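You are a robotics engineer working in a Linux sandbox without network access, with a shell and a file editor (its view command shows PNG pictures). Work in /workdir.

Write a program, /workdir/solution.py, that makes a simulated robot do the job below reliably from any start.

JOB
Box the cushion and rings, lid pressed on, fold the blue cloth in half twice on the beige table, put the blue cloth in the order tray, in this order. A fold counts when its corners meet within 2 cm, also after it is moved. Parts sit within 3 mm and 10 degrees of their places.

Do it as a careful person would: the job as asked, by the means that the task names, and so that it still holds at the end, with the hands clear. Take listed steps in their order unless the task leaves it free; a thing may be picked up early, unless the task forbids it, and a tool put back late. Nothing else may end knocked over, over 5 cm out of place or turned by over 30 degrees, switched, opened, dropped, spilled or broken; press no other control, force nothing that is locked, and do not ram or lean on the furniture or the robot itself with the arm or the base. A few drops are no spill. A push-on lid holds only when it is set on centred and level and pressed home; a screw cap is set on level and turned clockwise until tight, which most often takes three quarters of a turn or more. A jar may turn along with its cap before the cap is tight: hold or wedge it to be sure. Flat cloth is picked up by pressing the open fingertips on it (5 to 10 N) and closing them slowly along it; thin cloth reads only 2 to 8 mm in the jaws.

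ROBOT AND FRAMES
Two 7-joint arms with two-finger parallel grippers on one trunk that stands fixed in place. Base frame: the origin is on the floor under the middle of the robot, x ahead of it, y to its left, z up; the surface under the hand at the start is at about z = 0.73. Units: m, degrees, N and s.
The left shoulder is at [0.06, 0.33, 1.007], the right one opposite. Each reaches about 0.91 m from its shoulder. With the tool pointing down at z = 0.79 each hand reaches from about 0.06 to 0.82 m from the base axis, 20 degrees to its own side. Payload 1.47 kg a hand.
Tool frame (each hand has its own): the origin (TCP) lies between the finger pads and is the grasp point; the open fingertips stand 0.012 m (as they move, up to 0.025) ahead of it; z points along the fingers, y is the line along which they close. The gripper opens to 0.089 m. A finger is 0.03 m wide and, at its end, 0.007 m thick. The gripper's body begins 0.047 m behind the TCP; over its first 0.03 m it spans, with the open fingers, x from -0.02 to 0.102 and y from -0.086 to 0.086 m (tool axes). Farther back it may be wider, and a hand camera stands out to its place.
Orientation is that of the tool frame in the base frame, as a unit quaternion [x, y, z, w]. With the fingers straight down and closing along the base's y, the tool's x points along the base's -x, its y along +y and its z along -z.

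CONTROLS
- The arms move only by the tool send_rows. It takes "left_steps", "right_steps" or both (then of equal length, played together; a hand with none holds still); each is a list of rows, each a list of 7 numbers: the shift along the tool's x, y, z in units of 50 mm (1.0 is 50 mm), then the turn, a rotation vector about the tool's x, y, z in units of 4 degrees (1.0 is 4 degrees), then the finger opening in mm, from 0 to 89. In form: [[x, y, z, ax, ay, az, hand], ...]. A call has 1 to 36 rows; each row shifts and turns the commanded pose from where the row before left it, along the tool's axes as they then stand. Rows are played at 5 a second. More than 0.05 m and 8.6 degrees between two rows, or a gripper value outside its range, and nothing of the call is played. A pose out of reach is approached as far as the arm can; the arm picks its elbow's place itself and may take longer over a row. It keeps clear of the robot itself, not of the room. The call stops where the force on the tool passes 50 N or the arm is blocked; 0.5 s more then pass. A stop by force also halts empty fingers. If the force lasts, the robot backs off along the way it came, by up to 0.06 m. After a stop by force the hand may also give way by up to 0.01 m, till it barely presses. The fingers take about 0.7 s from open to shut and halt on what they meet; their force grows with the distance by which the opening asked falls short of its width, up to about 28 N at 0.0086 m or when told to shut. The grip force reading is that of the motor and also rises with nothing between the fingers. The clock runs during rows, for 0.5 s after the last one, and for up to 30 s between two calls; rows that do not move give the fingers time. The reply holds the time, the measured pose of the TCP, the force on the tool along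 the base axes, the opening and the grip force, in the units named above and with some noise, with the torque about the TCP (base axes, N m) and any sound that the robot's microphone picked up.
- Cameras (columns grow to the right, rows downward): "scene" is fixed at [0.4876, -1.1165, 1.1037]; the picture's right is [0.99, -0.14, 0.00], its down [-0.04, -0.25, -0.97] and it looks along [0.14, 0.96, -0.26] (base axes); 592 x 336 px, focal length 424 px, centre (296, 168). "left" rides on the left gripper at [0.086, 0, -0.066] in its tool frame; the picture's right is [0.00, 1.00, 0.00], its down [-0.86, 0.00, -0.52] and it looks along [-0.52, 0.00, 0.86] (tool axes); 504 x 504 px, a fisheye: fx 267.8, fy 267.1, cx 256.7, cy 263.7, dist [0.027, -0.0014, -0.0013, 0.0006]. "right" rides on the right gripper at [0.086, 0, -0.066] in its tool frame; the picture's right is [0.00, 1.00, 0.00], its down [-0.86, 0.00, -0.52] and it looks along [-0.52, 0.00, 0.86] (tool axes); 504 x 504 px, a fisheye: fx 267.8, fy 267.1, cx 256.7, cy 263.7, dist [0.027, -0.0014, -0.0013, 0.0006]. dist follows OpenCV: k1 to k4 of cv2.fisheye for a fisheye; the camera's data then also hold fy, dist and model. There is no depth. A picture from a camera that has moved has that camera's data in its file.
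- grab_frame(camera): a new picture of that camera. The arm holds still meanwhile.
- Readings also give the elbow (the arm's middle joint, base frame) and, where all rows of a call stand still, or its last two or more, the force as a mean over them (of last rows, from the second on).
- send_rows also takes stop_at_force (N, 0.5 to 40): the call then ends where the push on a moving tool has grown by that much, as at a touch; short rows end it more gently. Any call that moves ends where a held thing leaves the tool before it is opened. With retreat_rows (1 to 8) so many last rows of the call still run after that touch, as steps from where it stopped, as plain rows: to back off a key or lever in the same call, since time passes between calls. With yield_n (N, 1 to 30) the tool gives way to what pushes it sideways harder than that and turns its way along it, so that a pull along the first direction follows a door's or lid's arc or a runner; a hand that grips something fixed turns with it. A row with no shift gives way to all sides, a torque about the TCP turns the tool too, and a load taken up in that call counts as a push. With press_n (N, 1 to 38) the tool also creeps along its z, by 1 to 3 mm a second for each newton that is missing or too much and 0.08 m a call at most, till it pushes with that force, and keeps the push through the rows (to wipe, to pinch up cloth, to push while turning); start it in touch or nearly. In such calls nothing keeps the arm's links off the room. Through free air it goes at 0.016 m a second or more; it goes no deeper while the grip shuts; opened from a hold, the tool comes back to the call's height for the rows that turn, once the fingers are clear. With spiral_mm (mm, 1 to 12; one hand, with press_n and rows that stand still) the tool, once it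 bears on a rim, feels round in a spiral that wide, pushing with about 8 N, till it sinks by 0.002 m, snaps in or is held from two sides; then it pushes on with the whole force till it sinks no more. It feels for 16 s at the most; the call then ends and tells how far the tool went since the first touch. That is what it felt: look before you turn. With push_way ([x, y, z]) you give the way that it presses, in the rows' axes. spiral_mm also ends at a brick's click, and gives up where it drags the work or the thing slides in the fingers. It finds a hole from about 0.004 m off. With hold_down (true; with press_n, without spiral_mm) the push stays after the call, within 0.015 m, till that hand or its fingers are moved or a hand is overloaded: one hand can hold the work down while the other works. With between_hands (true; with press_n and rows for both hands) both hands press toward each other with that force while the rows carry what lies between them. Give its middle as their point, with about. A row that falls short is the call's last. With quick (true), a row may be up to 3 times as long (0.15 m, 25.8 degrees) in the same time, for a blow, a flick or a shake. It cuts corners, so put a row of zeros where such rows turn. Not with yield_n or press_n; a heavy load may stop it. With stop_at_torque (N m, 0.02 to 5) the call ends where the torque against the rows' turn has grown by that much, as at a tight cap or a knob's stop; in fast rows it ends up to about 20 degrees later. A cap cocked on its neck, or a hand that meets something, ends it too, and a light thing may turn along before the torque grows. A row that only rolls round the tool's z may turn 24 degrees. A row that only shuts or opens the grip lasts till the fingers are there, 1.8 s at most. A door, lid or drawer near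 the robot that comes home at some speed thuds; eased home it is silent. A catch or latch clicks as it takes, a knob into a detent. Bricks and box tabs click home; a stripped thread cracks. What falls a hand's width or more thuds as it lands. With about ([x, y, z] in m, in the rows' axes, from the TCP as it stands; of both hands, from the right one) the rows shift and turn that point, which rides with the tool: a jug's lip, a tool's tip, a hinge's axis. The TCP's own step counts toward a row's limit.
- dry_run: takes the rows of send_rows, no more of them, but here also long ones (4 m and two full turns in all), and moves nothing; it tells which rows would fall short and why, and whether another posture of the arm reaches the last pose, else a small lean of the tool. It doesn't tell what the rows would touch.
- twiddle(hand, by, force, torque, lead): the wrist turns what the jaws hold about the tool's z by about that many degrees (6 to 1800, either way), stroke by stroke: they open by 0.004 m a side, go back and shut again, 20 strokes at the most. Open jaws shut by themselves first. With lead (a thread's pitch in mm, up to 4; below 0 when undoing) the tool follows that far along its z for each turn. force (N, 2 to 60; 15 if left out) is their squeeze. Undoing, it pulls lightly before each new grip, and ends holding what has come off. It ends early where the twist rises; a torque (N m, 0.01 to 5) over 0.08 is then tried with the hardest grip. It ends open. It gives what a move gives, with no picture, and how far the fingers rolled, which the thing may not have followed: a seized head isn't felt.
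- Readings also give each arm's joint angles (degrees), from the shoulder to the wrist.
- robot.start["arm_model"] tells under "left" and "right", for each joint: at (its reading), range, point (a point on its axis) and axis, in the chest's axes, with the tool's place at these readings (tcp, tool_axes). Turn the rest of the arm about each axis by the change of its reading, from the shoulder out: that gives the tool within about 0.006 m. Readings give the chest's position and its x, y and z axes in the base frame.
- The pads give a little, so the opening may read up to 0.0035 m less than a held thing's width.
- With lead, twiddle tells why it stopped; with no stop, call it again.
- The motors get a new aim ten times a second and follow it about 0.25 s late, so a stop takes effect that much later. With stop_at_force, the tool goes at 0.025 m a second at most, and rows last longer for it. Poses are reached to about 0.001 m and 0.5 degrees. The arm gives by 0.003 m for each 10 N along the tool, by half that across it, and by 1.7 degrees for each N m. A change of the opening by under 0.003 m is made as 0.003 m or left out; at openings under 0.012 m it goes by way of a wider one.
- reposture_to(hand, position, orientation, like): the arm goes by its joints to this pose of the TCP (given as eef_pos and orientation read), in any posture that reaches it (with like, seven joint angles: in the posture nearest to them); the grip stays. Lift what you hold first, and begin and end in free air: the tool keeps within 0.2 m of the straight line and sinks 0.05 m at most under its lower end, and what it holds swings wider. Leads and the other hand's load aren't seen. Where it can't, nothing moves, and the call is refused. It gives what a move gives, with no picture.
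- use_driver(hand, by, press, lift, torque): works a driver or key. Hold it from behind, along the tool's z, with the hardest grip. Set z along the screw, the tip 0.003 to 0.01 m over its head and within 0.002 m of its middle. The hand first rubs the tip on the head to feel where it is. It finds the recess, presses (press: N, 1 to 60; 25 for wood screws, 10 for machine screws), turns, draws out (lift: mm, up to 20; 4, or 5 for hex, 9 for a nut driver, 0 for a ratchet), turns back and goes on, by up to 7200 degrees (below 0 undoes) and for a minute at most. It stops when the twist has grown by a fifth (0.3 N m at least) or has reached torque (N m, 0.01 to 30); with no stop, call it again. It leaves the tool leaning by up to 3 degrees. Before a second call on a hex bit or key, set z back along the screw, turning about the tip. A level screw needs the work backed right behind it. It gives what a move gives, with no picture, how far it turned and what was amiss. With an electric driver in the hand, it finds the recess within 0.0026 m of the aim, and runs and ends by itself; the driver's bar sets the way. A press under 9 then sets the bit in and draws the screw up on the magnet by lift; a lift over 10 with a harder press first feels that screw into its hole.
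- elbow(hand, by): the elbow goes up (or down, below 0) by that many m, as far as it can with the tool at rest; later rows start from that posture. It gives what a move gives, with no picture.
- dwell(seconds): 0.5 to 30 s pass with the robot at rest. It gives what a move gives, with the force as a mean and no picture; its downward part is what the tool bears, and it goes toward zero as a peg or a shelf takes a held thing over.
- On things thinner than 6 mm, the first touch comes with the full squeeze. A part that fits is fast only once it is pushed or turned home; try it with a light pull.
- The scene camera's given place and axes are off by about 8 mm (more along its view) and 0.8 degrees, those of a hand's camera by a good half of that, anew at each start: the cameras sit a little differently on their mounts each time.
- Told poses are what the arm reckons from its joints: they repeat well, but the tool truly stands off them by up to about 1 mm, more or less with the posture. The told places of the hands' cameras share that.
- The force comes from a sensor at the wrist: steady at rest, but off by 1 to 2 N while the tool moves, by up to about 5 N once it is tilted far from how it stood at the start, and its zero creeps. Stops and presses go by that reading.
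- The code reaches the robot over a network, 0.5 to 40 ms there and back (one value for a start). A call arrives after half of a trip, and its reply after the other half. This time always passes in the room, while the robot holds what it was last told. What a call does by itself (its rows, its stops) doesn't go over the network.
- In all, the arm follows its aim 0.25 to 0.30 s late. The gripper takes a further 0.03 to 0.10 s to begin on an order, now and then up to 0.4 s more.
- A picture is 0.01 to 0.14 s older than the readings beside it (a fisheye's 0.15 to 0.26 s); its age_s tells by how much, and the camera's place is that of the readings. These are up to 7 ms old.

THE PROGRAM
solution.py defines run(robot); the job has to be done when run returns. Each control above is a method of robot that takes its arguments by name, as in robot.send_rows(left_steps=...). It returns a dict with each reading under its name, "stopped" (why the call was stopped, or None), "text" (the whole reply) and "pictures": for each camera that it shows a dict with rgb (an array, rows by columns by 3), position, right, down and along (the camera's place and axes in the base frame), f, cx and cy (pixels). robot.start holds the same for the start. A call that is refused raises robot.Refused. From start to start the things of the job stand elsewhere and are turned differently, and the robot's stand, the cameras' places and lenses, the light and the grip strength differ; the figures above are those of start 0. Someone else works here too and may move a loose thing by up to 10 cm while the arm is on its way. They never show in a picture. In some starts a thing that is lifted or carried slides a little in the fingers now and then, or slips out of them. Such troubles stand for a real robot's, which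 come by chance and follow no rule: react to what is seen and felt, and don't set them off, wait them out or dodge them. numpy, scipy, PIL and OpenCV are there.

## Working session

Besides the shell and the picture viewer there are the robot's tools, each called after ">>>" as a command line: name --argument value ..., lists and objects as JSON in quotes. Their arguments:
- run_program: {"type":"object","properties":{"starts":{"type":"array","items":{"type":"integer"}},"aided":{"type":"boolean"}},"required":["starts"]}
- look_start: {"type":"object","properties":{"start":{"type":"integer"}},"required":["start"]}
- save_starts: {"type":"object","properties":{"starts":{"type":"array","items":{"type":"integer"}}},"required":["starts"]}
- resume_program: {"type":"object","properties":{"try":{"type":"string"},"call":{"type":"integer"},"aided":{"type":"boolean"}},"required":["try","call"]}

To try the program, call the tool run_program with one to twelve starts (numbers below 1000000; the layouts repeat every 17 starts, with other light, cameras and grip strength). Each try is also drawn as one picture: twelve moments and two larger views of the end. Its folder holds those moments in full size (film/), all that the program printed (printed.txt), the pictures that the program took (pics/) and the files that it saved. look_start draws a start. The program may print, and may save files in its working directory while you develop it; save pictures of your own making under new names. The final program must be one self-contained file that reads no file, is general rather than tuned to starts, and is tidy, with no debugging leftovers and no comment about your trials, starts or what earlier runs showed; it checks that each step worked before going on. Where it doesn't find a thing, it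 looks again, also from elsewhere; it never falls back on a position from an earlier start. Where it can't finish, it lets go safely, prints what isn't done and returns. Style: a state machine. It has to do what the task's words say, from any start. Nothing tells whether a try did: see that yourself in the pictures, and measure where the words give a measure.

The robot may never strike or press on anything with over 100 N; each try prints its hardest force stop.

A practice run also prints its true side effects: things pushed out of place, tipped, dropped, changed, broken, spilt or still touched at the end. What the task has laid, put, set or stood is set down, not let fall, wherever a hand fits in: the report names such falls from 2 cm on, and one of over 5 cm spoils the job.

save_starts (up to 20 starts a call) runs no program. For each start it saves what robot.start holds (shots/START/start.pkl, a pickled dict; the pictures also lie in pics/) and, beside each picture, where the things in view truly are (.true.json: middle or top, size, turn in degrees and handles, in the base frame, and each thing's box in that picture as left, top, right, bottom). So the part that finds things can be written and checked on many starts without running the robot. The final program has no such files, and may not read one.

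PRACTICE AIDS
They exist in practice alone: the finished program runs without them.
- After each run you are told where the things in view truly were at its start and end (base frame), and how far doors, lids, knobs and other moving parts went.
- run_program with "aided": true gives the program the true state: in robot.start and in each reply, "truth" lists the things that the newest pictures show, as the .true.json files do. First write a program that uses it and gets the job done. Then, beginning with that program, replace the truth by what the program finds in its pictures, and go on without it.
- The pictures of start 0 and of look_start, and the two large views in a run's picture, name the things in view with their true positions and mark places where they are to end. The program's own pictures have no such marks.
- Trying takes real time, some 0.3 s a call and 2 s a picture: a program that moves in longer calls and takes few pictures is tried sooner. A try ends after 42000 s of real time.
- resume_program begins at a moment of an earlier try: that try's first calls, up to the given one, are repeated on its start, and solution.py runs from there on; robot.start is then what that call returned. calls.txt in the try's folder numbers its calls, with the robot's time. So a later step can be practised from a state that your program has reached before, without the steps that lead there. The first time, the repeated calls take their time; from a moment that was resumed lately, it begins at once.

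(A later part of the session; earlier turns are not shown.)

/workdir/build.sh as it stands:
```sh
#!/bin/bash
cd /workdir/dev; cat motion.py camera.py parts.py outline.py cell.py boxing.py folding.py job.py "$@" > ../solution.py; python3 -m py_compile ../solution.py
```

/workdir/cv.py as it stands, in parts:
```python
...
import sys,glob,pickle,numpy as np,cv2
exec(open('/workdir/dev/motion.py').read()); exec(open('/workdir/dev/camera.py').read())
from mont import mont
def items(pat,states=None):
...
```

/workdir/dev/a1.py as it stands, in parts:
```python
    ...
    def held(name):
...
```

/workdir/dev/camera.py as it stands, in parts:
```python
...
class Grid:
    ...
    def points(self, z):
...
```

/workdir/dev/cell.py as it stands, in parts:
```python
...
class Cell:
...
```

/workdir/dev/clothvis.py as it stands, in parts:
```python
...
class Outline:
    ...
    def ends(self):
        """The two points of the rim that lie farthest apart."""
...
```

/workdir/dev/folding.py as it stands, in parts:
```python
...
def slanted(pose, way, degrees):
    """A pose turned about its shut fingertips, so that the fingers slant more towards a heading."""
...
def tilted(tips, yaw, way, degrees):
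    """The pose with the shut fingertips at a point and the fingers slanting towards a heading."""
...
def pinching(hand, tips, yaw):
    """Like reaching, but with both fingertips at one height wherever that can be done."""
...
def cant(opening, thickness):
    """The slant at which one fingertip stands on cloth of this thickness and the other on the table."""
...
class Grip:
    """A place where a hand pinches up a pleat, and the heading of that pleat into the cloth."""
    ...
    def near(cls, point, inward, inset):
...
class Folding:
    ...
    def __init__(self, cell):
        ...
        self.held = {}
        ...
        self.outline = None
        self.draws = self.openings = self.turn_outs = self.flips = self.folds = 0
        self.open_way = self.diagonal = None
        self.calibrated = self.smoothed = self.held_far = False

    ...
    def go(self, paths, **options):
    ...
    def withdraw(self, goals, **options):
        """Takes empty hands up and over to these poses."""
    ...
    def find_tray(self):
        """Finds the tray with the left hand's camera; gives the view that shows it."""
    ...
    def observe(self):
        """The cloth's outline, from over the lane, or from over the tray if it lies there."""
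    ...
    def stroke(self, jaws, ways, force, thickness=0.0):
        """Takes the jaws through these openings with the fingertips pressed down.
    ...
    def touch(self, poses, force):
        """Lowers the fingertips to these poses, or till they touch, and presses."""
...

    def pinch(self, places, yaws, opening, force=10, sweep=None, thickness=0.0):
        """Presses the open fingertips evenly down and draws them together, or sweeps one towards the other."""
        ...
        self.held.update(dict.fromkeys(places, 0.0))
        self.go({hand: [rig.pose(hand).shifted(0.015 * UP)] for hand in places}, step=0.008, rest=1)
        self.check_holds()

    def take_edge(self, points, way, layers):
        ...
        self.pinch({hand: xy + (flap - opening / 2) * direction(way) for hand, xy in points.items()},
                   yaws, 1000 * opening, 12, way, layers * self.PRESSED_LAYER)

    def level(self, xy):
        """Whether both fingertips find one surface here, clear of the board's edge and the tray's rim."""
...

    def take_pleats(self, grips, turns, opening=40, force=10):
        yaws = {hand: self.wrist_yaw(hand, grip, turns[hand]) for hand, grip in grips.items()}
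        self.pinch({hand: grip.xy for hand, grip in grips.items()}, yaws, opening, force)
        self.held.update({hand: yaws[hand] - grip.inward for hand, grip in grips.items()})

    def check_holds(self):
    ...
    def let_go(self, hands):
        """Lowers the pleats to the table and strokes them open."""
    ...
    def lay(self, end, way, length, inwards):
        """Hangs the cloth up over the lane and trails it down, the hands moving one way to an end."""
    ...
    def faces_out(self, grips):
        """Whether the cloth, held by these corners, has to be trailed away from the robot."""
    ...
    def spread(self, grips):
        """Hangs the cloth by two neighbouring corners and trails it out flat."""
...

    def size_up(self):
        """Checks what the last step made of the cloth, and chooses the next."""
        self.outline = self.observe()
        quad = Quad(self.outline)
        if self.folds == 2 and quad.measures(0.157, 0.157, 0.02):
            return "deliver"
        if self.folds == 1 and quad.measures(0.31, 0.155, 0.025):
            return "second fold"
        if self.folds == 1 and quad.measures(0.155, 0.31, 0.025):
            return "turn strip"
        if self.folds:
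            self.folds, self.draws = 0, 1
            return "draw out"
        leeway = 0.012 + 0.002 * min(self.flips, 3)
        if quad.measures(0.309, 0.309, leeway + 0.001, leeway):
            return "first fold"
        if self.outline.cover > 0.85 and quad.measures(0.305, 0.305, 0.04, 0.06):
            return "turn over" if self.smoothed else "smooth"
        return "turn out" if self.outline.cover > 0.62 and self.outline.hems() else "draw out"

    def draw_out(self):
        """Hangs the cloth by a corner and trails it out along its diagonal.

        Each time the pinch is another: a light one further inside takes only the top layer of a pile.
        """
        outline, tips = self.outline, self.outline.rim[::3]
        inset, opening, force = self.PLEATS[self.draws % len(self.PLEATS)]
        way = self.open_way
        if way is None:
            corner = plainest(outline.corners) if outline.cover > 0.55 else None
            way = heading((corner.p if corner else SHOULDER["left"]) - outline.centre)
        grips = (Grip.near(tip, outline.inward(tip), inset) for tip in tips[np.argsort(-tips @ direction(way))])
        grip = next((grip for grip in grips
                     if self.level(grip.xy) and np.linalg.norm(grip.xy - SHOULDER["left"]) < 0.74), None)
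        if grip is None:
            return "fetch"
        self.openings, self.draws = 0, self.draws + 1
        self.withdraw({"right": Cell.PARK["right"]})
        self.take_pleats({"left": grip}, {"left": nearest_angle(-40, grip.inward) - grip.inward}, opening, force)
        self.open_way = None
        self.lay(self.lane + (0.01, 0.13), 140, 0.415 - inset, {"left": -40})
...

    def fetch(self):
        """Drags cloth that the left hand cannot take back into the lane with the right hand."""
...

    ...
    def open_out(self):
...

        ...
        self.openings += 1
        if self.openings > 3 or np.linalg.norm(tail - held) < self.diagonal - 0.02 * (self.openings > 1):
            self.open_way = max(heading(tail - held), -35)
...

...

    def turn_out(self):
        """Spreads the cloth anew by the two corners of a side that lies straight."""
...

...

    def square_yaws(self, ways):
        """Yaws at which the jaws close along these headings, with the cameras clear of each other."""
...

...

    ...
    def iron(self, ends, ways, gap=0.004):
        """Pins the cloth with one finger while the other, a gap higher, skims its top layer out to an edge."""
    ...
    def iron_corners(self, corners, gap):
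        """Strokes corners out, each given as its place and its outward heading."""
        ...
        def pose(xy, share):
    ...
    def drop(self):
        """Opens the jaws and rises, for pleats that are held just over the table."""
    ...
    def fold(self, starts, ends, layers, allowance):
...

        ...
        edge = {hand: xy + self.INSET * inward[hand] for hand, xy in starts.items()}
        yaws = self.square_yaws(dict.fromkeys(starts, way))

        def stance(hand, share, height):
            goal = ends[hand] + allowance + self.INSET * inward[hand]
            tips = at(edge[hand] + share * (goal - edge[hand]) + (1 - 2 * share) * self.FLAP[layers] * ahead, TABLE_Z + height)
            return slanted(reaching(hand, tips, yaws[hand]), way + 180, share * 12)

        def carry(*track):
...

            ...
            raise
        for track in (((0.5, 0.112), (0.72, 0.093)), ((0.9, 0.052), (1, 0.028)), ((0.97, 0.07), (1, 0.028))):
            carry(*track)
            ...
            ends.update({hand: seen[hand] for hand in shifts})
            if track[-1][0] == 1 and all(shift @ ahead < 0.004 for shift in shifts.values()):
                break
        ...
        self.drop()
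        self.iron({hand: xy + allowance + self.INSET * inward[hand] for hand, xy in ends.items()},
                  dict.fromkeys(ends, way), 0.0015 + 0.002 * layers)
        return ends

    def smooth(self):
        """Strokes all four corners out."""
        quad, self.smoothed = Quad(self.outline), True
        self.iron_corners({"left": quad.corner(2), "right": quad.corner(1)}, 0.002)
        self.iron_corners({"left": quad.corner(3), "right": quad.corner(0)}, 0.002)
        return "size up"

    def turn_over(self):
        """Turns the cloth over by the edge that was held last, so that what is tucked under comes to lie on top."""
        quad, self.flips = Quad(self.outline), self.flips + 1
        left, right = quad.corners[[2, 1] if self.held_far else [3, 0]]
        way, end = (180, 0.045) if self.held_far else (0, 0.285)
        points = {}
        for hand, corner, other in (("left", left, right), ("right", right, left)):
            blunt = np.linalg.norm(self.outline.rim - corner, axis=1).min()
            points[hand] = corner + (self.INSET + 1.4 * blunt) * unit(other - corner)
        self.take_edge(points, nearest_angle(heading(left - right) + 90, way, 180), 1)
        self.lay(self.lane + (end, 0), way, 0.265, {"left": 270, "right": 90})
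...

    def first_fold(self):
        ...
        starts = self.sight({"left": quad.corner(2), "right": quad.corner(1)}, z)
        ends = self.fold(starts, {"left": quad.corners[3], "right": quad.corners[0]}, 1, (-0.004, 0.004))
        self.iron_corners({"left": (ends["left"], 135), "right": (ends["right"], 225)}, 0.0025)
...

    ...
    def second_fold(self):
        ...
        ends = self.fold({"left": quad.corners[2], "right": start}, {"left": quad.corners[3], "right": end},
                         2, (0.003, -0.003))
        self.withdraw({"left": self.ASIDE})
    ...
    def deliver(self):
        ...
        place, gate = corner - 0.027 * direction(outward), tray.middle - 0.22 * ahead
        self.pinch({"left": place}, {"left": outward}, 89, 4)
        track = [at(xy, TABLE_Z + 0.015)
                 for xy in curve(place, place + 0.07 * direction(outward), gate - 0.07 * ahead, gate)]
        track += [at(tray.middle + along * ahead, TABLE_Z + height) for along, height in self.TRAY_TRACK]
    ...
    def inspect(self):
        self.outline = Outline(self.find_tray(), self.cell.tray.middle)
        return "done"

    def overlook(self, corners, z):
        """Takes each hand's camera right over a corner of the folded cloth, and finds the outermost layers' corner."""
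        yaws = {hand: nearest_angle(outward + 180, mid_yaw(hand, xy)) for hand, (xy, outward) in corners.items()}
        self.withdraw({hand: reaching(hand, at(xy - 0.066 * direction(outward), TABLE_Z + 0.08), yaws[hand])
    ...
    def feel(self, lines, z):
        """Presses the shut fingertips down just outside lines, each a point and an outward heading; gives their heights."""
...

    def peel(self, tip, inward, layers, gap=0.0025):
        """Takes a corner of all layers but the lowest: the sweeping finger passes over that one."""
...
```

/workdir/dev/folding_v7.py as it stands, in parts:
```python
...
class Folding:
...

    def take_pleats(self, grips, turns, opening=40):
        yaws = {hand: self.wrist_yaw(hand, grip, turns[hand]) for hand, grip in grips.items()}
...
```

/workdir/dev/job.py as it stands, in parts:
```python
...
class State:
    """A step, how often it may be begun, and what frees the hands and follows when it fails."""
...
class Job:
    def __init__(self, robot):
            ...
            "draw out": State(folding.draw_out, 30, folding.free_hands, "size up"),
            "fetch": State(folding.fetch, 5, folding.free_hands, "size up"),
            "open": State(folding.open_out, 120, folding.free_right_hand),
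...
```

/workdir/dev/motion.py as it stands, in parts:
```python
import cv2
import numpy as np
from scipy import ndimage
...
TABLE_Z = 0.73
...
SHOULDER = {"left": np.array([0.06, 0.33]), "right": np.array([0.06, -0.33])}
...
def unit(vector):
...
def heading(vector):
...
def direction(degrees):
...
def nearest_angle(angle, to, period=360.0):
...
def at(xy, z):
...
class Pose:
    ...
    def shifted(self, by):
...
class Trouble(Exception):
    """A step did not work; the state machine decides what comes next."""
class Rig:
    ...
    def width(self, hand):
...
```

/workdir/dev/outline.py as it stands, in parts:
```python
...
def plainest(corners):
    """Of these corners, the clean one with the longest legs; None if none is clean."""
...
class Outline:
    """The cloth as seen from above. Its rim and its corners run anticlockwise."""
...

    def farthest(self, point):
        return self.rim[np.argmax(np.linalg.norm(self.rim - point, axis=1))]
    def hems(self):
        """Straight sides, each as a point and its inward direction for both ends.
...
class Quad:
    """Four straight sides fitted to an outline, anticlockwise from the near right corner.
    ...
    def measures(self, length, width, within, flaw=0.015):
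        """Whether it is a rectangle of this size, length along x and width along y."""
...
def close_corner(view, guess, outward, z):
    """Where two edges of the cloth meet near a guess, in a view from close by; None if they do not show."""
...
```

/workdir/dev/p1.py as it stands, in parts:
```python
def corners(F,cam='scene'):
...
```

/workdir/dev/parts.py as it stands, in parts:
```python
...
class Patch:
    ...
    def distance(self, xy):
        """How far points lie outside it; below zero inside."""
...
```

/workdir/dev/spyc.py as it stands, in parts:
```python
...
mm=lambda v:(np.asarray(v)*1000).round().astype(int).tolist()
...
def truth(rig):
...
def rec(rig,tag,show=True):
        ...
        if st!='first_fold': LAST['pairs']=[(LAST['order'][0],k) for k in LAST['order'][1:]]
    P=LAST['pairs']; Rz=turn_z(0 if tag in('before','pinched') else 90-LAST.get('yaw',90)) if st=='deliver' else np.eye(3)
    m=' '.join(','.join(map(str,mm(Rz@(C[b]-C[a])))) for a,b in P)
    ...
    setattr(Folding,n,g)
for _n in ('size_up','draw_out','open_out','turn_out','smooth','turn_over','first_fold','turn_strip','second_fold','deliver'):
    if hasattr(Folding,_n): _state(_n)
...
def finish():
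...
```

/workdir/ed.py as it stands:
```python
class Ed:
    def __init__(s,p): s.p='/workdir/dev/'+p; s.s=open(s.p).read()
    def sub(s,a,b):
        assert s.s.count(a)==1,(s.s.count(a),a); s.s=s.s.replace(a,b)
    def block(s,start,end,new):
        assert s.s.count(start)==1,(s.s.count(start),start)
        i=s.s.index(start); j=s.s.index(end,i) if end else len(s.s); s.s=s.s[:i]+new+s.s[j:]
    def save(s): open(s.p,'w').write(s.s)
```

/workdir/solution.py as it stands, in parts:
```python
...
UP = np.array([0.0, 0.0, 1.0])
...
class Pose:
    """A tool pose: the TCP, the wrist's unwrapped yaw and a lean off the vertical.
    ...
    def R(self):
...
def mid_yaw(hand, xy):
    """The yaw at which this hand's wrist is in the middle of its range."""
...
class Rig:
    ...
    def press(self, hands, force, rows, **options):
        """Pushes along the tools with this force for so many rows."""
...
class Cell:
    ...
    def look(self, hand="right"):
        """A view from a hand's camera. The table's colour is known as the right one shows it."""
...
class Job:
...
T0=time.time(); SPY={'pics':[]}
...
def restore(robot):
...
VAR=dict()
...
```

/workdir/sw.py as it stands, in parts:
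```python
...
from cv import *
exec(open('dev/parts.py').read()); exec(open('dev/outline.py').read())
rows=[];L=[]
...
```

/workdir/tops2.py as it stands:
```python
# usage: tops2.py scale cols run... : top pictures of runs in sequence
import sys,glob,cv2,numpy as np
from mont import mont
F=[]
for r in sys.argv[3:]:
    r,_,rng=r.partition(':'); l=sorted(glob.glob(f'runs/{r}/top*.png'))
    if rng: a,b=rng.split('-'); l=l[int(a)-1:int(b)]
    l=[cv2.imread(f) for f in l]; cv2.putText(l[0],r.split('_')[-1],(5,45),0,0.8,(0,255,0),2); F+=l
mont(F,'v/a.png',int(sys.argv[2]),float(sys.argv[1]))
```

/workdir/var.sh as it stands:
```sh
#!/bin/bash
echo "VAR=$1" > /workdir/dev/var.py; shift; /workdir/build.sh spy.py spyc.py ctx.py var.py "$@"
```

View /workdir/runs/126_start92/sheet.png

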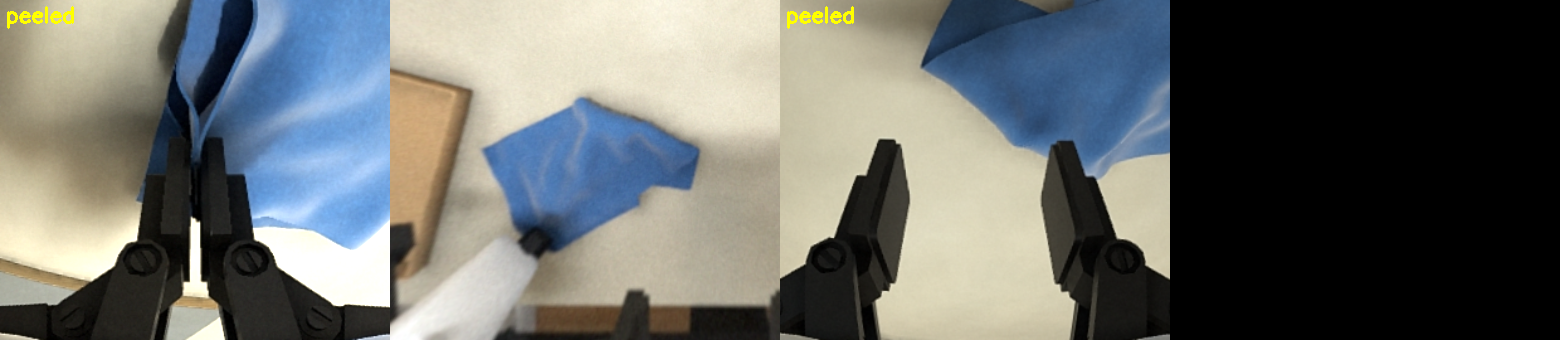

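```bash
cd /workdir && sed -n 1,16p dev/motion.py && python3 - <<'EOF'
from ed import Ed
e=Ed('folding.py')
e.sub('''        self.draws = self.openings = self.turn_outs = self.flips = self.folds = 0
        self.open_way = self.diagonal = None
''','''        self.tried = Counter()
        self.openings = self.folds = 0
        self.stacked = 1
        self.open_way = None
''')
e.sub('''    def pinch(self, places, yaws, opening, force=10, sweep=None, thickness=0.0):''','''    def pinch(self, places, yaws, opening, force, sweep=None, thickness=0.0):''')
e.sub('''step=0.008, rest=1)
        self.check_holds()
''','''step=0.008, rest=1)
''')
e.sub('''                   yaws, 1000 * opening, 12, way, layers * self.PRESSED_LAYER)
''','''                   yaws, 1000 * opening, 12, way, layers * self.PRESSED_LAYER)
        self.check_holds()
''')
e.sub('''    def take_pleats(self, grips, turns, opening=40, force=10):''','''    def take_pleats(self, grips, turns, opening=40):''')
e.sub('''yaws, opening, force)
        self.held.update({hand: yaws[hand] - grip.inward for hand, grip in grips.items()})
''','''yaws, opening, 10)
        self.held.update({hand: yaws[hand] - grip.inward for hand, grip in grips.items()})
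        self.check_holds()
''')
e.sub('''{"left": outward}, 89, 4)
''','''{"left": outward}, 89, 4)
        self.check_holds()
''')
e.block('    def size_up(self):','    def fetch(self):','''    def size_up(self):
        """Checks what the last step made of the cloth, and chooses the next. Steps that lead nowhere end in a new start."""
        self.outline = self.observe()
        step = self.fitting_step(Quad(self.outline))
        self.tried[step] += 1
        if step and self.tried[step] <= 4:
            return step
        if self.folds:
            self.folds, self.stacked = 0, 2 * self.folds
        self.tried.clear()
        return "peel" if self.stacked > 1 and self.cell.tray.distance(self.outline.rim).min() > 0 else "draw out"

    def fitting_step(self, quad):
        """The step that takes the cloth on from how it lies; None if there is none."""
        if self.folds == 2:
            return "deliver" if quad.measures(0.157, 0.157, 0.02) else None
        if self.folds == 1:
            if quad.measures(0.155, 0.31, 0.025):
                return "turn strip"
            return "second fold" if quad.measures(0.31, 0.155, 0.025) else None
        smoothings = self.tried["smooth"] + self.tried["turn over"]
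        leeway = 0.011 + 0.001 * smoothings
        if quad.measures(0.31, 0.31, leeway, leeway) and self.tried["first fold"] <= smoothings:
            return "first fold"
        if self.outline.cover > 0.85 and quad.measures(0.305, 0.305, 0.04, 0.07):
            return "turn over" if self.smoothed else "smooth"
        return "turn out" if self.outline.cover > 0.62 and self.hem_grips() else None

    def peel(self):
        """Folds back the upper layers of a stack of corners: the sweeping finger passes over the lowest."""
        tip = self.outline.rim[np.argmax(self.outline.rim @ direction(self.open_way))]
        inward, thickness = self.outline.inward(tip), self.stacked * self.PRESSED_LAYER - 0.0025
        self.stacked = 1
        self.withdraw({"right": Cell.PARK["right"]})
        self.pinch({"left": tip + 0.016 * inward}, self.square_yaws({"left": heading(inward)}), 56, 10,
                   heading(inward), thickness)
        start = self.rig.pose("left")
        self.go({"left": [start.shifted(at(0.03 * inward, 0.03)), start.shifted(at(0.075 * inward, 0.01))]}, step=0.015)
        self.drop()
        return "size up"

    def draw_out(self):
        """Hangs the cloth by a corner and trails it out along its diagonal."""
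        outline, tips = self.outline, self.outline.rim[::3]
        way = self.open_way
        if way is None:
            corner = plainest(outline.corners) if outline.cover > 0.55 else None
            way = heading((corner.p if corner else SHOULDER["left"]) - outline.centre)
        grips = (Grip.near(tip, outline.inward(tip), 0.03) for tip in tips[np.argsort(-tips @ direction(way))])
        grip = next((grip for grip in grips
                     if self.level(grip.xy) and np.linalg.norm(grip.xy - SHOULDER["left"]) < 0.74), None)
        if grip is None:
            return "fetch"
        self.openings, self.open_way = 0, way + 25
        self.withdraw({"right": Cell.PARK["right"]})
        self.take_pleats({"left": grip}, {"left": nearest_angle(-40, grip.inward) - grip.inward})
        self.stacked, self.open_way = min(self.stacked, round(self.rig.width("left") / 0.0022)), None
        self.lay(self.lane + (0.01, 0.13 if self.stacked < 2 else 0.05), 140, 0.385, {"left": -40})
        if self.stacked < 2:
            return "open"
        self.let_go(["left"])
        self.open_way = 140
        return "size up"

''')
e.sub("self.diagonal - 0.02","0.335 - 0.02")
e.block('    def turn_out(self):','    def square_yaws','''    def hem_grips(self):
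        """The ways in which both hands can take the ends of a side that lies straight."""
        choices = [{hand: Grip.near(*end, 0.028) for hand, end in zip(hands, hem)}
                   for hem in self.outline.hems() for hands in (("right", "left"), ("left", "right"))]
        return [grips for grips in choices if all(self.level(grip.xy) for grip in grips.values())]

    def turn_out(self):
        """Spreads the cloth anew by the two corners of a side that lies straight."""
        def awkward(grips):
            """Grows with the hands' lean, with a cloth laid away from the robot, and with crossed arms."""
            leans = [np.linalg.norm(pinching(hand, at(grip.xy, TABLE_Z), grip.inward).lean) for hand, grip in grips.items()]
            return sum(leans) + 0.15 * self.faces_out(grips) + 5 * max(0, grips["right"].xy[1] - grips["left"].xy[1])

        self.spread(min(self.hem_grips(), key=awkward))
        return "size up"

''')
e.block('    def smooth(self):','    def turn_over','''    def smooth(self):
        """Strokes all four corners out; a blunt one from behind the tip of the ear that may lie on top of it."""
        quad, self.smoothed = Quad(self.outline), True
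        for pair in ({"left": quad.corner(2), "right": quad.corner(1)}, {"left": quad.corner(3), "right": quad.corner(0)}):
            for hand, (xy, outward) in pair.items():
                shortfalls = np.arange(2 * self.outline.distance(xy) - 0.032, 0.004, -0.05)
                if len(shortfalls):
                    self.withdraw(Cell.PARK)
                for short in shortfalls:
                    self.iron_corners({hand: (xy - short * direction(outward), outward)}, 0.002)
            self.iron_corners(pair, 0.002)
        return "size up"

''')
e.sub('''            blunt = np.linalg.norm(self.outline.rim - corner, axis=1).min()
            points[hand] = corner + (self.INSET + 1.4 * blunt) * unit(other - corner)
''','''            points[hand] = corner + (self.INSET + 1.4 * self.outline.distance(corner)) * unit(other - corner)
''')
# landing
e.sub('''        yaws = self.square_yaws(dict.fromkeys(starts, way))

        def stance(hand, share, height):
            goal = ends[hand] + allowance + self.INSET * inward[hand]
''','''        yaws = self.square_yaws(dict.fromkeys(starts, way))
        slack = {hand: np.clip(0.308 - np.linalg.norm(ends[hand] - starts[hand]), 0, 0.012) for hand in starts}
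        aside = {hand: allowance + self.INSET * inward[hand] - slack[hand] / layers * ahead for hand in starts}

        def stance(hand, share, height):
            goal = ends[hand] + aside[hand]
''')
e.sub("((0.9, 0.052), (1, 0.028)), ((0.97, 0.07), (1, 0.028))):","((0.88, 0.056), (0.97, 0.032)), ((0.93, 0.07), (0.97, 0.032))):")
e.sub("track[-1][0] == 1 and","track[-1][0] > 0.9 and")
e.sub('''        self.iron({hand: xy + allowance + self.INSET * inward[hand] for hand, xy in ends.items()},
                  dict.fromkeys(ends, way), 0.0015 + 0.002 * layers)''','''        self.iron({hand: xy + aside[hand] for hand, xy in ends.items()}, dict.fromkeys(ends, way), 0.0015 + 0.002 * layers)''')
e.sub("1, (-0.004, 0.004))","1, (0.003, -0.001))")
e.sub("2, (0.003, -0.003))","2, (0.001, -0.003))")
e.block('    def peel(self, tip, inward',None,'')
e.sub('''        self.outline = Outline(self.find_tray(), self.cell.tray.middle)
        return "done"
''','''        self.outline = Outline(self.find_tray(), self.cell.tray.middle)
        if not self.outline.found or self.cell.tray.distance(self.outline.rim).max() > -0.002 or self.outline.cover > 0.33:
            self.folds, self.stacked = 0, 4
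            raise Trouble("the cloth does not lie folded in the tray")
        return "done"
''')
e.s=e.s.rstrip()+'\n'
e.save()
e=Ed('job.py')
e.sub('''            "fetch":''','''            "peel": State(folding.peel, 20, folding.free_hands, "size up"),
            "fetch":''')
e.save()
e=Ed('motion.py'); e.sub("import cv2\n","from collections import Counter\n\nimport cv2\n"); e.save()
e=Ed('spyc.py'); e.sub("'draw_out',","'draw_out','peel',"); e.save()
EOF
sed -n '/^class Tray/,/^def /p' dev/parts.py | head -30; grep -n "def distance" -A8 dev/parts.py | head -30; sed -n 45,94p dev/spyc.py | cut -c1-190; grep -h "second ironed\|second dropped" runs/121*/log.txt | cut -c8-110 | awk 'NR%3==0'
```

```text
import cv2
import numpy as np
from scipy import ndimage
from scipy.optimize import least_squares
from scipy.spatial.transform import Rotation
from scipy.stats import theilslopes

# --------------------------------------------------------------------------
# Geometry
# --------------------------------------------------------------------------

UP = np.array([0.0, 0.0, 1.0])
TABLE_Z = 0.73
SHOULDER_Z = 1.007
SHOULDER = {"left": np.array([0.06, 0.33]), "right": np.array([0.06, -0.33])}

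285:    def distance(self, xy):
286-        """How far points lie outside it; below zero inside."""
287-        beyond = np.abs((np.asarray(xy)[..., :2] - self.middle) @ self.axes) - self.half
288-        return np.linalg.norm(np.maximum(beyond, 0), axis=-1) + np.minimum(beyond.max(-1), 0)
289-
290-
291-def patch_of(grid, mask, sizes):
292-    """The rectangle round the mask's largest blob, if its sides are within these sizes."""
293-    blob = largest(ndimage.binary_opening(mask, iterations=int(0.006 / grid.cell)))
def _state(n):
    f=getattr(Folding,n)
    def g(self):
        LAST['state']=n; LAST['ey']=0
        try: return f(self)
        finally:
            LAST['state']=''
            if LAST['ey']>self.cell.tray.middle[1]+0.08: print(f"   elbow y up to {LAST['ey']:.3f}")
    setattr(Folding,n,g)
for _n in ('size_up','draw_out','peel','open_out','turn_out','smooth','turn_over','first_fold','turn_strip','second_fold','deliver'):
    if hasattr(Folding,_n): _state(_n)
_snd=Rig.send
def snd(self,rows,**o):
    r=_snd(self,rows,**o); LAST['ey']=max(LAST['ey'],self.reading['left_elbow'][1]); return r
Rig.send=snd
_pinch=Folding.pinch
def pinch(self,places,yaws,*a,**k):
    for h,xy in places.items():
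        d=direction(yaws[h]+90)*0.02; cv2.line(TOP['im'],tpx(xy-d),tpx(xy+d),(0,255,0),2); cv2.putText(TOP['im'],h[0],tpx(xy+0.012),0,0.6,(0,255,0),2)
    tsave(); rec(self.rig,'before',LAST['state']=='deliver')
    try:
        _pinch(self,places,yaws,*a,**k); rec(self.rig,'pinched',LAST['state']!='first_fold')
    finally: print(f"{self.rig.reading['time']:6.1f} pinch",*[f"{h[0]} {self.rig.width(h)*1000:.1f}mm {self.rig.squeeze(h):.0f}N" for h in places],*([] if LAST['state'] in ('first_fold','sec
Folding.pinch=pinch
_iron=Folding.iron
def iron(self,*a,**k):
    _iron(self,*a,**k); rec(self.rig,'ironed')
Folding.iron=iron
_sl=Folding.slide
def sl(self,start,yaw,turn,goal):
    def rel(a):
        C=truth(self.rig)
        if C is None: return ''
        P=sorted(((i,j) for i in range(4) for j in range(4) if i!=j and C[i,2]<=C[j,2] and np.linalg.norm(C[i]-C[j])<0.06),key=min)
        return ' '.join(f'{i}{j}:'+','.join(map(str,mm(turn_z(a)@(C[j]-C[i])))) for i,j in P)
    a=rel(turn); _sl(self,start,yaw,turn,goal); print('       slide',a[:50],'->',rel(0)[:50])
Folding.slide=sl
_lo=Folding.lift_off
def lo(self,*a,**k):
    rec(self.rig,'stroked',LAST.get('verbose')); _lo(self,*a,**k)
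Folding.lift_off=lo
_dr=Folding.drop
def dr(self,*a):
    LAST['yaw']=self.rig.pose('left').yaw; rec(self.rig,'landed',False); _dr(self,*a); rec(self.rig,'dropped')
Folding.drop=dr
_lg=Folding.let_go
def lg(self,*a,**k):
    rec(self.rig,'laid'); _lg(self,*a,**k); rec(self.rig,'let_go')
Folding.let_go=lg
_cc=close_corner; CLOSE=[]
  second ironed   -2,0,4 -2,-3,7 -4,2,7 slid 5,0 XY 5 3D 8
  second dropped  -6,1,3 -3,1,13 19,5,23 slid 8,2
  second dropped  -4,-2,3 -11,-3,17 17,18,22 slid 9,7
  second dropped  -2,-29,7 -5,-22,15 20,0,16 slid 0,-1
  second dropped  -7,-9,12 -1,-11,10 7,13,21 slid 5,2
  second dropped  -15,-37,14 -15,-34,3 6,-20,24 slid 3,3
  second dropped  -6,50,8 64,14,14 52,-8,18 slid -19,-15
  second dropped  -1,-16,6 4,-22,6 31,-15,24 slid -5,6
  second dropped  7,-3,-2 12,15,26 4,-7,17 slid 4,13
  second dropped  0,21,-1 25,16,18 14,-7,27 slid 4,-1
  second dropped  -3,1,2 -5,-1,19 20,-1,27 slid -14,7
  second dropped  -11,1,8 -8,-6,15 12,26,20 slid -2,4
  second dropped  1,-2,6 12,1,18 26,1,23 slid 2,5
```

```bash
cd /workdir && grep -h "delive before" runs/121*/log.txt | cut -c8-110; python3 - <<'EOF'
from ed import Ed
e=Ed('folding.py'); e.sub(" / layers * ahead"," * ahead"); e.save()
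e=Ed('outline.py'); e.sub('''    def farthest(self, point):''','''    def distance(self, point):
        return np.linalg.norm(self.rim - point, axis=1).min()

    def farthest(self, point):'''); e.save()
e=Ed('spyc.py'); e.sub("90-LAST.get('yaw',90)","45-LAST.get('yaw',45)"); e.save()
EOF
cp dev/full.py dev/full_old.py; cat > dev/full.py <<'EOF'
def capped(job,minutes):
    def wrap(st):
        f=st.step
        def g():
            if time.time()-T0>60*minutes:
                for s in job.states.values(): s.tries=0
                raise Trouble('time cap')
            return f()
        st.step=g
    for st in job.states.values(): wrap(st)
FEEL=[]
def overl(F,ks,z,tag):
    LAST['quiet']=True; LAST['state']=tag+'0'; look=F.cell.look
    def lk(h):
        v=look(h); close_corner(v,*ks[h],z); return v
    F.cell.look=lk
    try: return F.overlook(ks,z)
    finally: del F.cell.look; LAST['state']=''; LAST['quiet']=False
def low(F,h,k,tag,d=0.075,z=0.09,tilt=25):
    xy,out=k; LAST['quiet']=True; LAST['state']=tag+'3'
    try:
        p=tilted(np.zeros(3),nearest_angle(out+180,mid_yaw(h,xy)),out+180,tilt); p=Pose(at(xy+d*direction(out),TABLE_Z+z)-p.R@(0.086,0,-0.066),p.yaw,p.lean)
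        F.go({h:[p]},rest=2,jaw=40); close_corner(F.cell.look(h),xy,out,TABLE_Z+0.006)
    except Trouble as e: print('shot',e)
    LAST['state']=''; LAST['quiet']=False
def stairs(F,ks,z,tag,plan,first=True):
    xy=overl(F,ks,z,tag); out={h:ks[h][1] for h in ks}; t0=F.rig.reading['time']
    if len(ks)==1 and first:
        for h in ks: low(F,h,(xy[h],out[h]),tag)
    sg={h:F.SIDE[h] if len(ks)==2 else 1 for h in ks}; ref=None
    for d,ts in plan:
        Z=[F.feel({h:(xy[h]-t/1000*direction(out[h]+d*sg[h])-(0.02*direction(out[h]-d*sg[h]) if d else 0),out[h]+d*sg[h]) for h in ks},z) for t in ts]
        ref=ref or Z[0]; C=truth(F.rig)
        for h in ks:
            c=C[np.linalg.norm(C[:,:2]-xy[h],axis=1)<0.13]; c=c[np.argsort(c[:,2])]; A=np.array([direction(out[h]-45*sg[h]),direction(out[h]+45*sg[h])])
            FEEL.append(dict(tag=tag,t=t0,h=h,d=d,ts=ts,z=[q[h]-ref[h] for q in Z],ref=ref[h],D=(xy[h]-c[:,:2])@A.T,C=c))
            print(f'       stairs {tag} {h[0]} {d} ref {(ref[h]-TABLE_Z)*1000:.1f}',*[f'{t}:{(q[h]-ref[h])*1000:.1f}' for t,q in zip(ts,Z)],'true',mm((xy[h]-c[:,:2])@direction(out[h]+d*sg[h])))
    pickle.dump(FEEL,open('feel.pkl','wb')); F.go({h:[F.rig.pose(h).shifted(0.03*UP)] for h in ks})
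    return xy
def nudge(F,h,edge,outward,by,force=3,thick=0.0035):
    rig=F.rig; span=by+20; xy=edge+(0.001-span/2000)*direction(outward); yaw=F.square_yaws({'left':outward,'right':outward})[h]
    down=slanted(pinching(h,at(xy,TABLE_Z+0.001),yaw),outward+180,cant(span,thick))
    F.go({h:[down.shifted(0.035*UP)]},jaw=span,rest=2); F.touch({h:down},force); rig.press([h],force,4,yield_n=1)
    F.stroke(np.linspace(span,span-by,round(by/4)+1)[1:],{h:outward},force,-thick)
    F.go({h:[rig.pose(h).shifted(0.04*UP)]},step=0.013)
def strip_offsets(F):
    C=truth(F.rig); return {h:(C[b]-C[a]) for h,(a,b) in zip(('right','left'),LAST['pairs'])}
def extras(job):
    F=job.folding; su=job.states['size up'].step; ins=job.states['inspect'].step
    def size_up():
        n=su(); Q=Quad(F.outline)
        if n=='turn strip' and F.tried[n]==1:
            ks={'left':Q.corner(3),'right':Q.corner(0)}; z=TABLE_Z+0.004
            xy=stairs(F,ks,z,'strip',[(45,(-4,9,14,19,40))])
            for rep in range(2):
                O=strip_offsets(F); print('       STRIP',*[mm(o) for o in O.values()])
                todo=[h for h in O if 0.007<O[h][0]<0.045 or rep==0 and -0.03<O[h][0]<-0.013]
                for h in todo:
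                    s=F.SIDE[h]; nudge(F,h,xy[h]-0.025*direction(ks[h][1]-45*s),ks[h][1]+45*s,abs(O[h][0])*1000+6)
                if not todo: break
                xy=overl(F,ks,z,'strip')
            O=strip_offsets(F); print('       STRIPEND',*[mm(o) for o in O.values()])
            if max(np.linalg.norm(o[:2]) for o in O.values())>0.02: F.tried[n]=9; raise Trouble('BAD STRIP')
        if n=='deliver' and F.tried[n]==1:
            stairs(F,{'right':Q.corner(0)},TABLE_Z+0.005,'square',[(-45,(-4,14,19)),(45,(14,19)),(0,(40,20,16))])
        return n
    def inspect():
        try: r=ins()
        finally:
            if F.outline.found:
                Q=Quad(F.outline); k=Q.corner(np.argmax(Q.corners@direction(F.open_way)))
                if F.cell.tray.distance(k[0])<-0.018:
                    stairs(F,{'left':k},TABLE_Z+0.009,'tray',[(0,(0,16,20,40)),(-45,(14,19)),(45,(14,19))]); LAST['state']='deliver'; rec(F.rig,'felt'); LAST['state']=''
                    overl(F,{'left':k},TABLE_Z+0.009,'felt'); low(F,'left',k,'felt')
        if time.time()-T0<60*(CAP-12): F.folds,F.stacked=0,4; raise Trouble('AGAIN')
        return r
    job.states['size up'].step=size_up; job.states['inspect'].step=inspect
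CAP=100
def run(robot):
    sys.stdout=open('log.txt','w',1)
    job=Job(robot); extras(job); capped(job,CAP)
    try: job.run()
    finally: finish()
EOF
cat > dev/q35.py <<'EOF'
def run(robot):
    job=restore(robot); F=job.folding; F.folds,F.open_way=2,225; LAST['order']=[3,2,1,0]
    extras(job); capped(job,VAR['cap'])
    try: job.run('size up')
    finally: finish()
EOF
./var.sh "dict(cap=22)" full.py q35.py; python3 -m pyflakes solution.py 2>/dev/null | head
```

```text
  delive before   -2,0,4 -2,-3,7 -4,2,7 XY 5 3D 8
  delive before   -6,2,2 -5,-1,8 -4,6,19 XY 7 3D 20
  delive before   -4,-2,3 -11,-4,14 1,12,24 XY 20 3D 27
  delive before   1,-30,6 -7,-25,15 -6,-7,15 XY 30 3D 31
  delive before   -8,-9,10 -4,-12,5 -5,9,16 XY 21 3D 24
  delive before   -2,-19,4 3,-23,5 26,-8,20 XY 30 3D 34
  delive before   7,-3,-1 -2,4,17 -6,-8,11 XY 14 3D 21
  delive before   0,21,-1 7,2,18 4,-15,20 XY 36 3D 42
  delive before   -4,1,1 -13,-5,10 -2,-10,20 XY 14 3D 22
  delive before   -12,-2,6 -9,-8,9 -6,9,18 XY 17 3D 21
  delive before   1,-2,5 3,1,17 9,-3,16 XY 9 3D 19
```

>>> resume_program --try "105_start92" --call 373 --aided true

```text
start 92: the program ran to its end; ended at 1112 s after 287 calls; force stops 0; side effects: none; picture: runs/127_start92/film.png
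truly, at the start (base frame, m): ring box middle [0.479, -0.032, 0.738], turned 5.0 degrees; ring cushion middle [0.529, -0.284, 0.747], turned -161.0 degrees; copper ring middle [0.385, -0.2, 0.75], turned -110.0 degrees; copper ring middle [0.526, -0.119, 0.741], turned -130.0 degrees; copper ring middle [0.311, -0.214, 0.75], turned 80.0 degrees; ring box lid middle [0.51, -0.215, 0.751], turned 177.0 degrees; blue cloth middle [0.482, 0.215, 0.746], its own corners [[0.531, 0.117, 0.731], [0.491, 0.215, 0.731], [0.406, 0.355, 0.731], [0.553, 0.213, 0.731]], 26% lying open; beige table top [0.646, 0.152, 0.73], turned 90.0 degrees; order tray top [0.44, 0.492, 0.734], turned -105.0 degrees; grey work board middle [0.38, -0.213, 0.737], turned -84.0 degrees; order tray middle [0.44, 0.492, 0.744], turned -105.0 degrees
truly, at the end (base frame, m): ring box middle [0.692, -0.252, 0.738], turned -2.0 degrees; ring box lid middle [0.692, -0.252, 0.762], turned 178.0 degrees; blue cloth middle [0.448, 0.155, 0.741], its own corners [[0.317, 0.281, 0.748], [0.437, 0.19, 0.731], [0.62, 0.122, 0.742], [0.547, 0.121, 0.731]], 39% lying open; beige table top [0.646, 0.152, 0.73], turned 90.0 degrees; order tray top [0.44, 0.492, 0.734], turned -105.0 degrees; grey work board middle [0.38, -0.214, 0.737], turned -84.0 degrees; order tray middle [0.44, 0.492, 0.744], turned -105.0 degrees
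```

```bash
cd /workdir; tail -n +3 runs/127_start92/log.txt | cut -c1-160; python3 tops2.py 0.6 5 127_start92
```

```text
size up
 583.1 observe top1 cover 0.29 true [27, 6, 17, 7] quad [160, 164, 157, 169] flaw 15
peel
 596.8 pinch l 4.0mm 28N l@[341, 20] lean 8 cant -8
size up
 609.8 observe top2 cover 0.27 true [154, 15, 21, 124] quad [138, 164, 159, 167] flaw 8
draw out
 628.6 pinch l 2.5mm 28N l@[371, 20] lean 0 cant -0
open
 643.5 observe top3 cover 0.33
size up
 657.6 observe top4 cover 0.37
draw out
 681.1 pinch l 4.5mm 3N l@[583, 130] lean 1 cant -0
open
 696.3 observe top5 cover 0.33
size up
 709.4 observe top6 cover 0.35
draw out
 725.4 pinch l 2.7mm 10N l@[546, 60] lean 0 cant -0
open
 741.0 observe top7 cover 0.52
 758.1 pinch r 2.5mm 28N r@[602, 104] lean 0 cant 0
open
 783.7 observe top8 cover 0.53
 796.4 pinch r 2.7mm 28N r@[502, 104] lean 0 cant 0
size up
 828.6 observe top9 cover 1.02 true [278, 306, 293, 295] quad [307, 298, 297, 307] flaw 13
smooth
size up
 872.4 observe top10 cover 1.06 true [300, 310, 308, 309] quad [310, 313, 303, 306] flaw 10
first fold
 875.0 sight right 5,4
 875.0 sight right -1,2
 885.5 pinch l 2.0mm 28N r 2.5mm 28N
 890.6 sight left 2,-1
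 890.6 sight right -2,-1
 892.8 sight left 2,-2
 892.8 sight right 0,1 -36,1
 895.0 sight left 2,-2
 895.0 sight right 1,1
 899.9   first_ dropped  63,3,-5 64,-7,7 slid -27,7 8,13
 915.4   first_ ironed   8,1,12 37,-17,18 slid -49,6 7,7
 935.9   first_ ironed   -8,-7,9 -14,-16,0 slid -51,7 5,6
size up
 942.0 observe top11 cover 0.56 true [21, 314, 14, 306] quad [152, 318, 163, 318] flaw 13
       stairs strip l 45 ref -1.2 -4:0.0 9:1.5 14:1.9 19:1.8 40:2.7 true [21, -6]
       stairs strip r 45 ref -0.7 -4:0.0 9:2.2 14:2.2 19:2.5 40:2.5 true [10, 3]
       STRIP [-7, -8, 6] [-24, -17, -2]
       STRIP [-7, -9, 6] [-23, -17, -3]
       STRIPEND [-7, -9, 6] [-23, -17, -3]
  trouble: BAD STRIP
size up
 989.9 observe top12 cover 0.56 true [29, 312, 13, 307] quad [153, 319, 162, 316] flaw 9
peel
1003.8 pinch l 3.2mm 28N l@[385, 16] lean 0 cant -0
size up
1015.6 observe top13 cover 0.48
draw out
1034.4 pinch l 2.7mm 28N l@[394, 118] lean 0 cant -0
open
1049.8 observe top14 cover 0.37 true [210, 103, 136, 35] quad [227, 198, 331, 77] flaw 30
size up
1063.7 observe top15 cover 0.40 true [208, 101, 148, 50] quad [234, 183, 324, 91] flaw 22
draw out
1083.5 pinch l 4.0mm 6N l@[552, 127] lean 0 cant -0
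open
1099.2 observe top16 cover 0.39 true [280, 150, 197, 74] quad [344, 159, 334, 60] flaw 24
size up
  trouble: time cap
not done: the step 'size up' and all that follows it
END 1333
```

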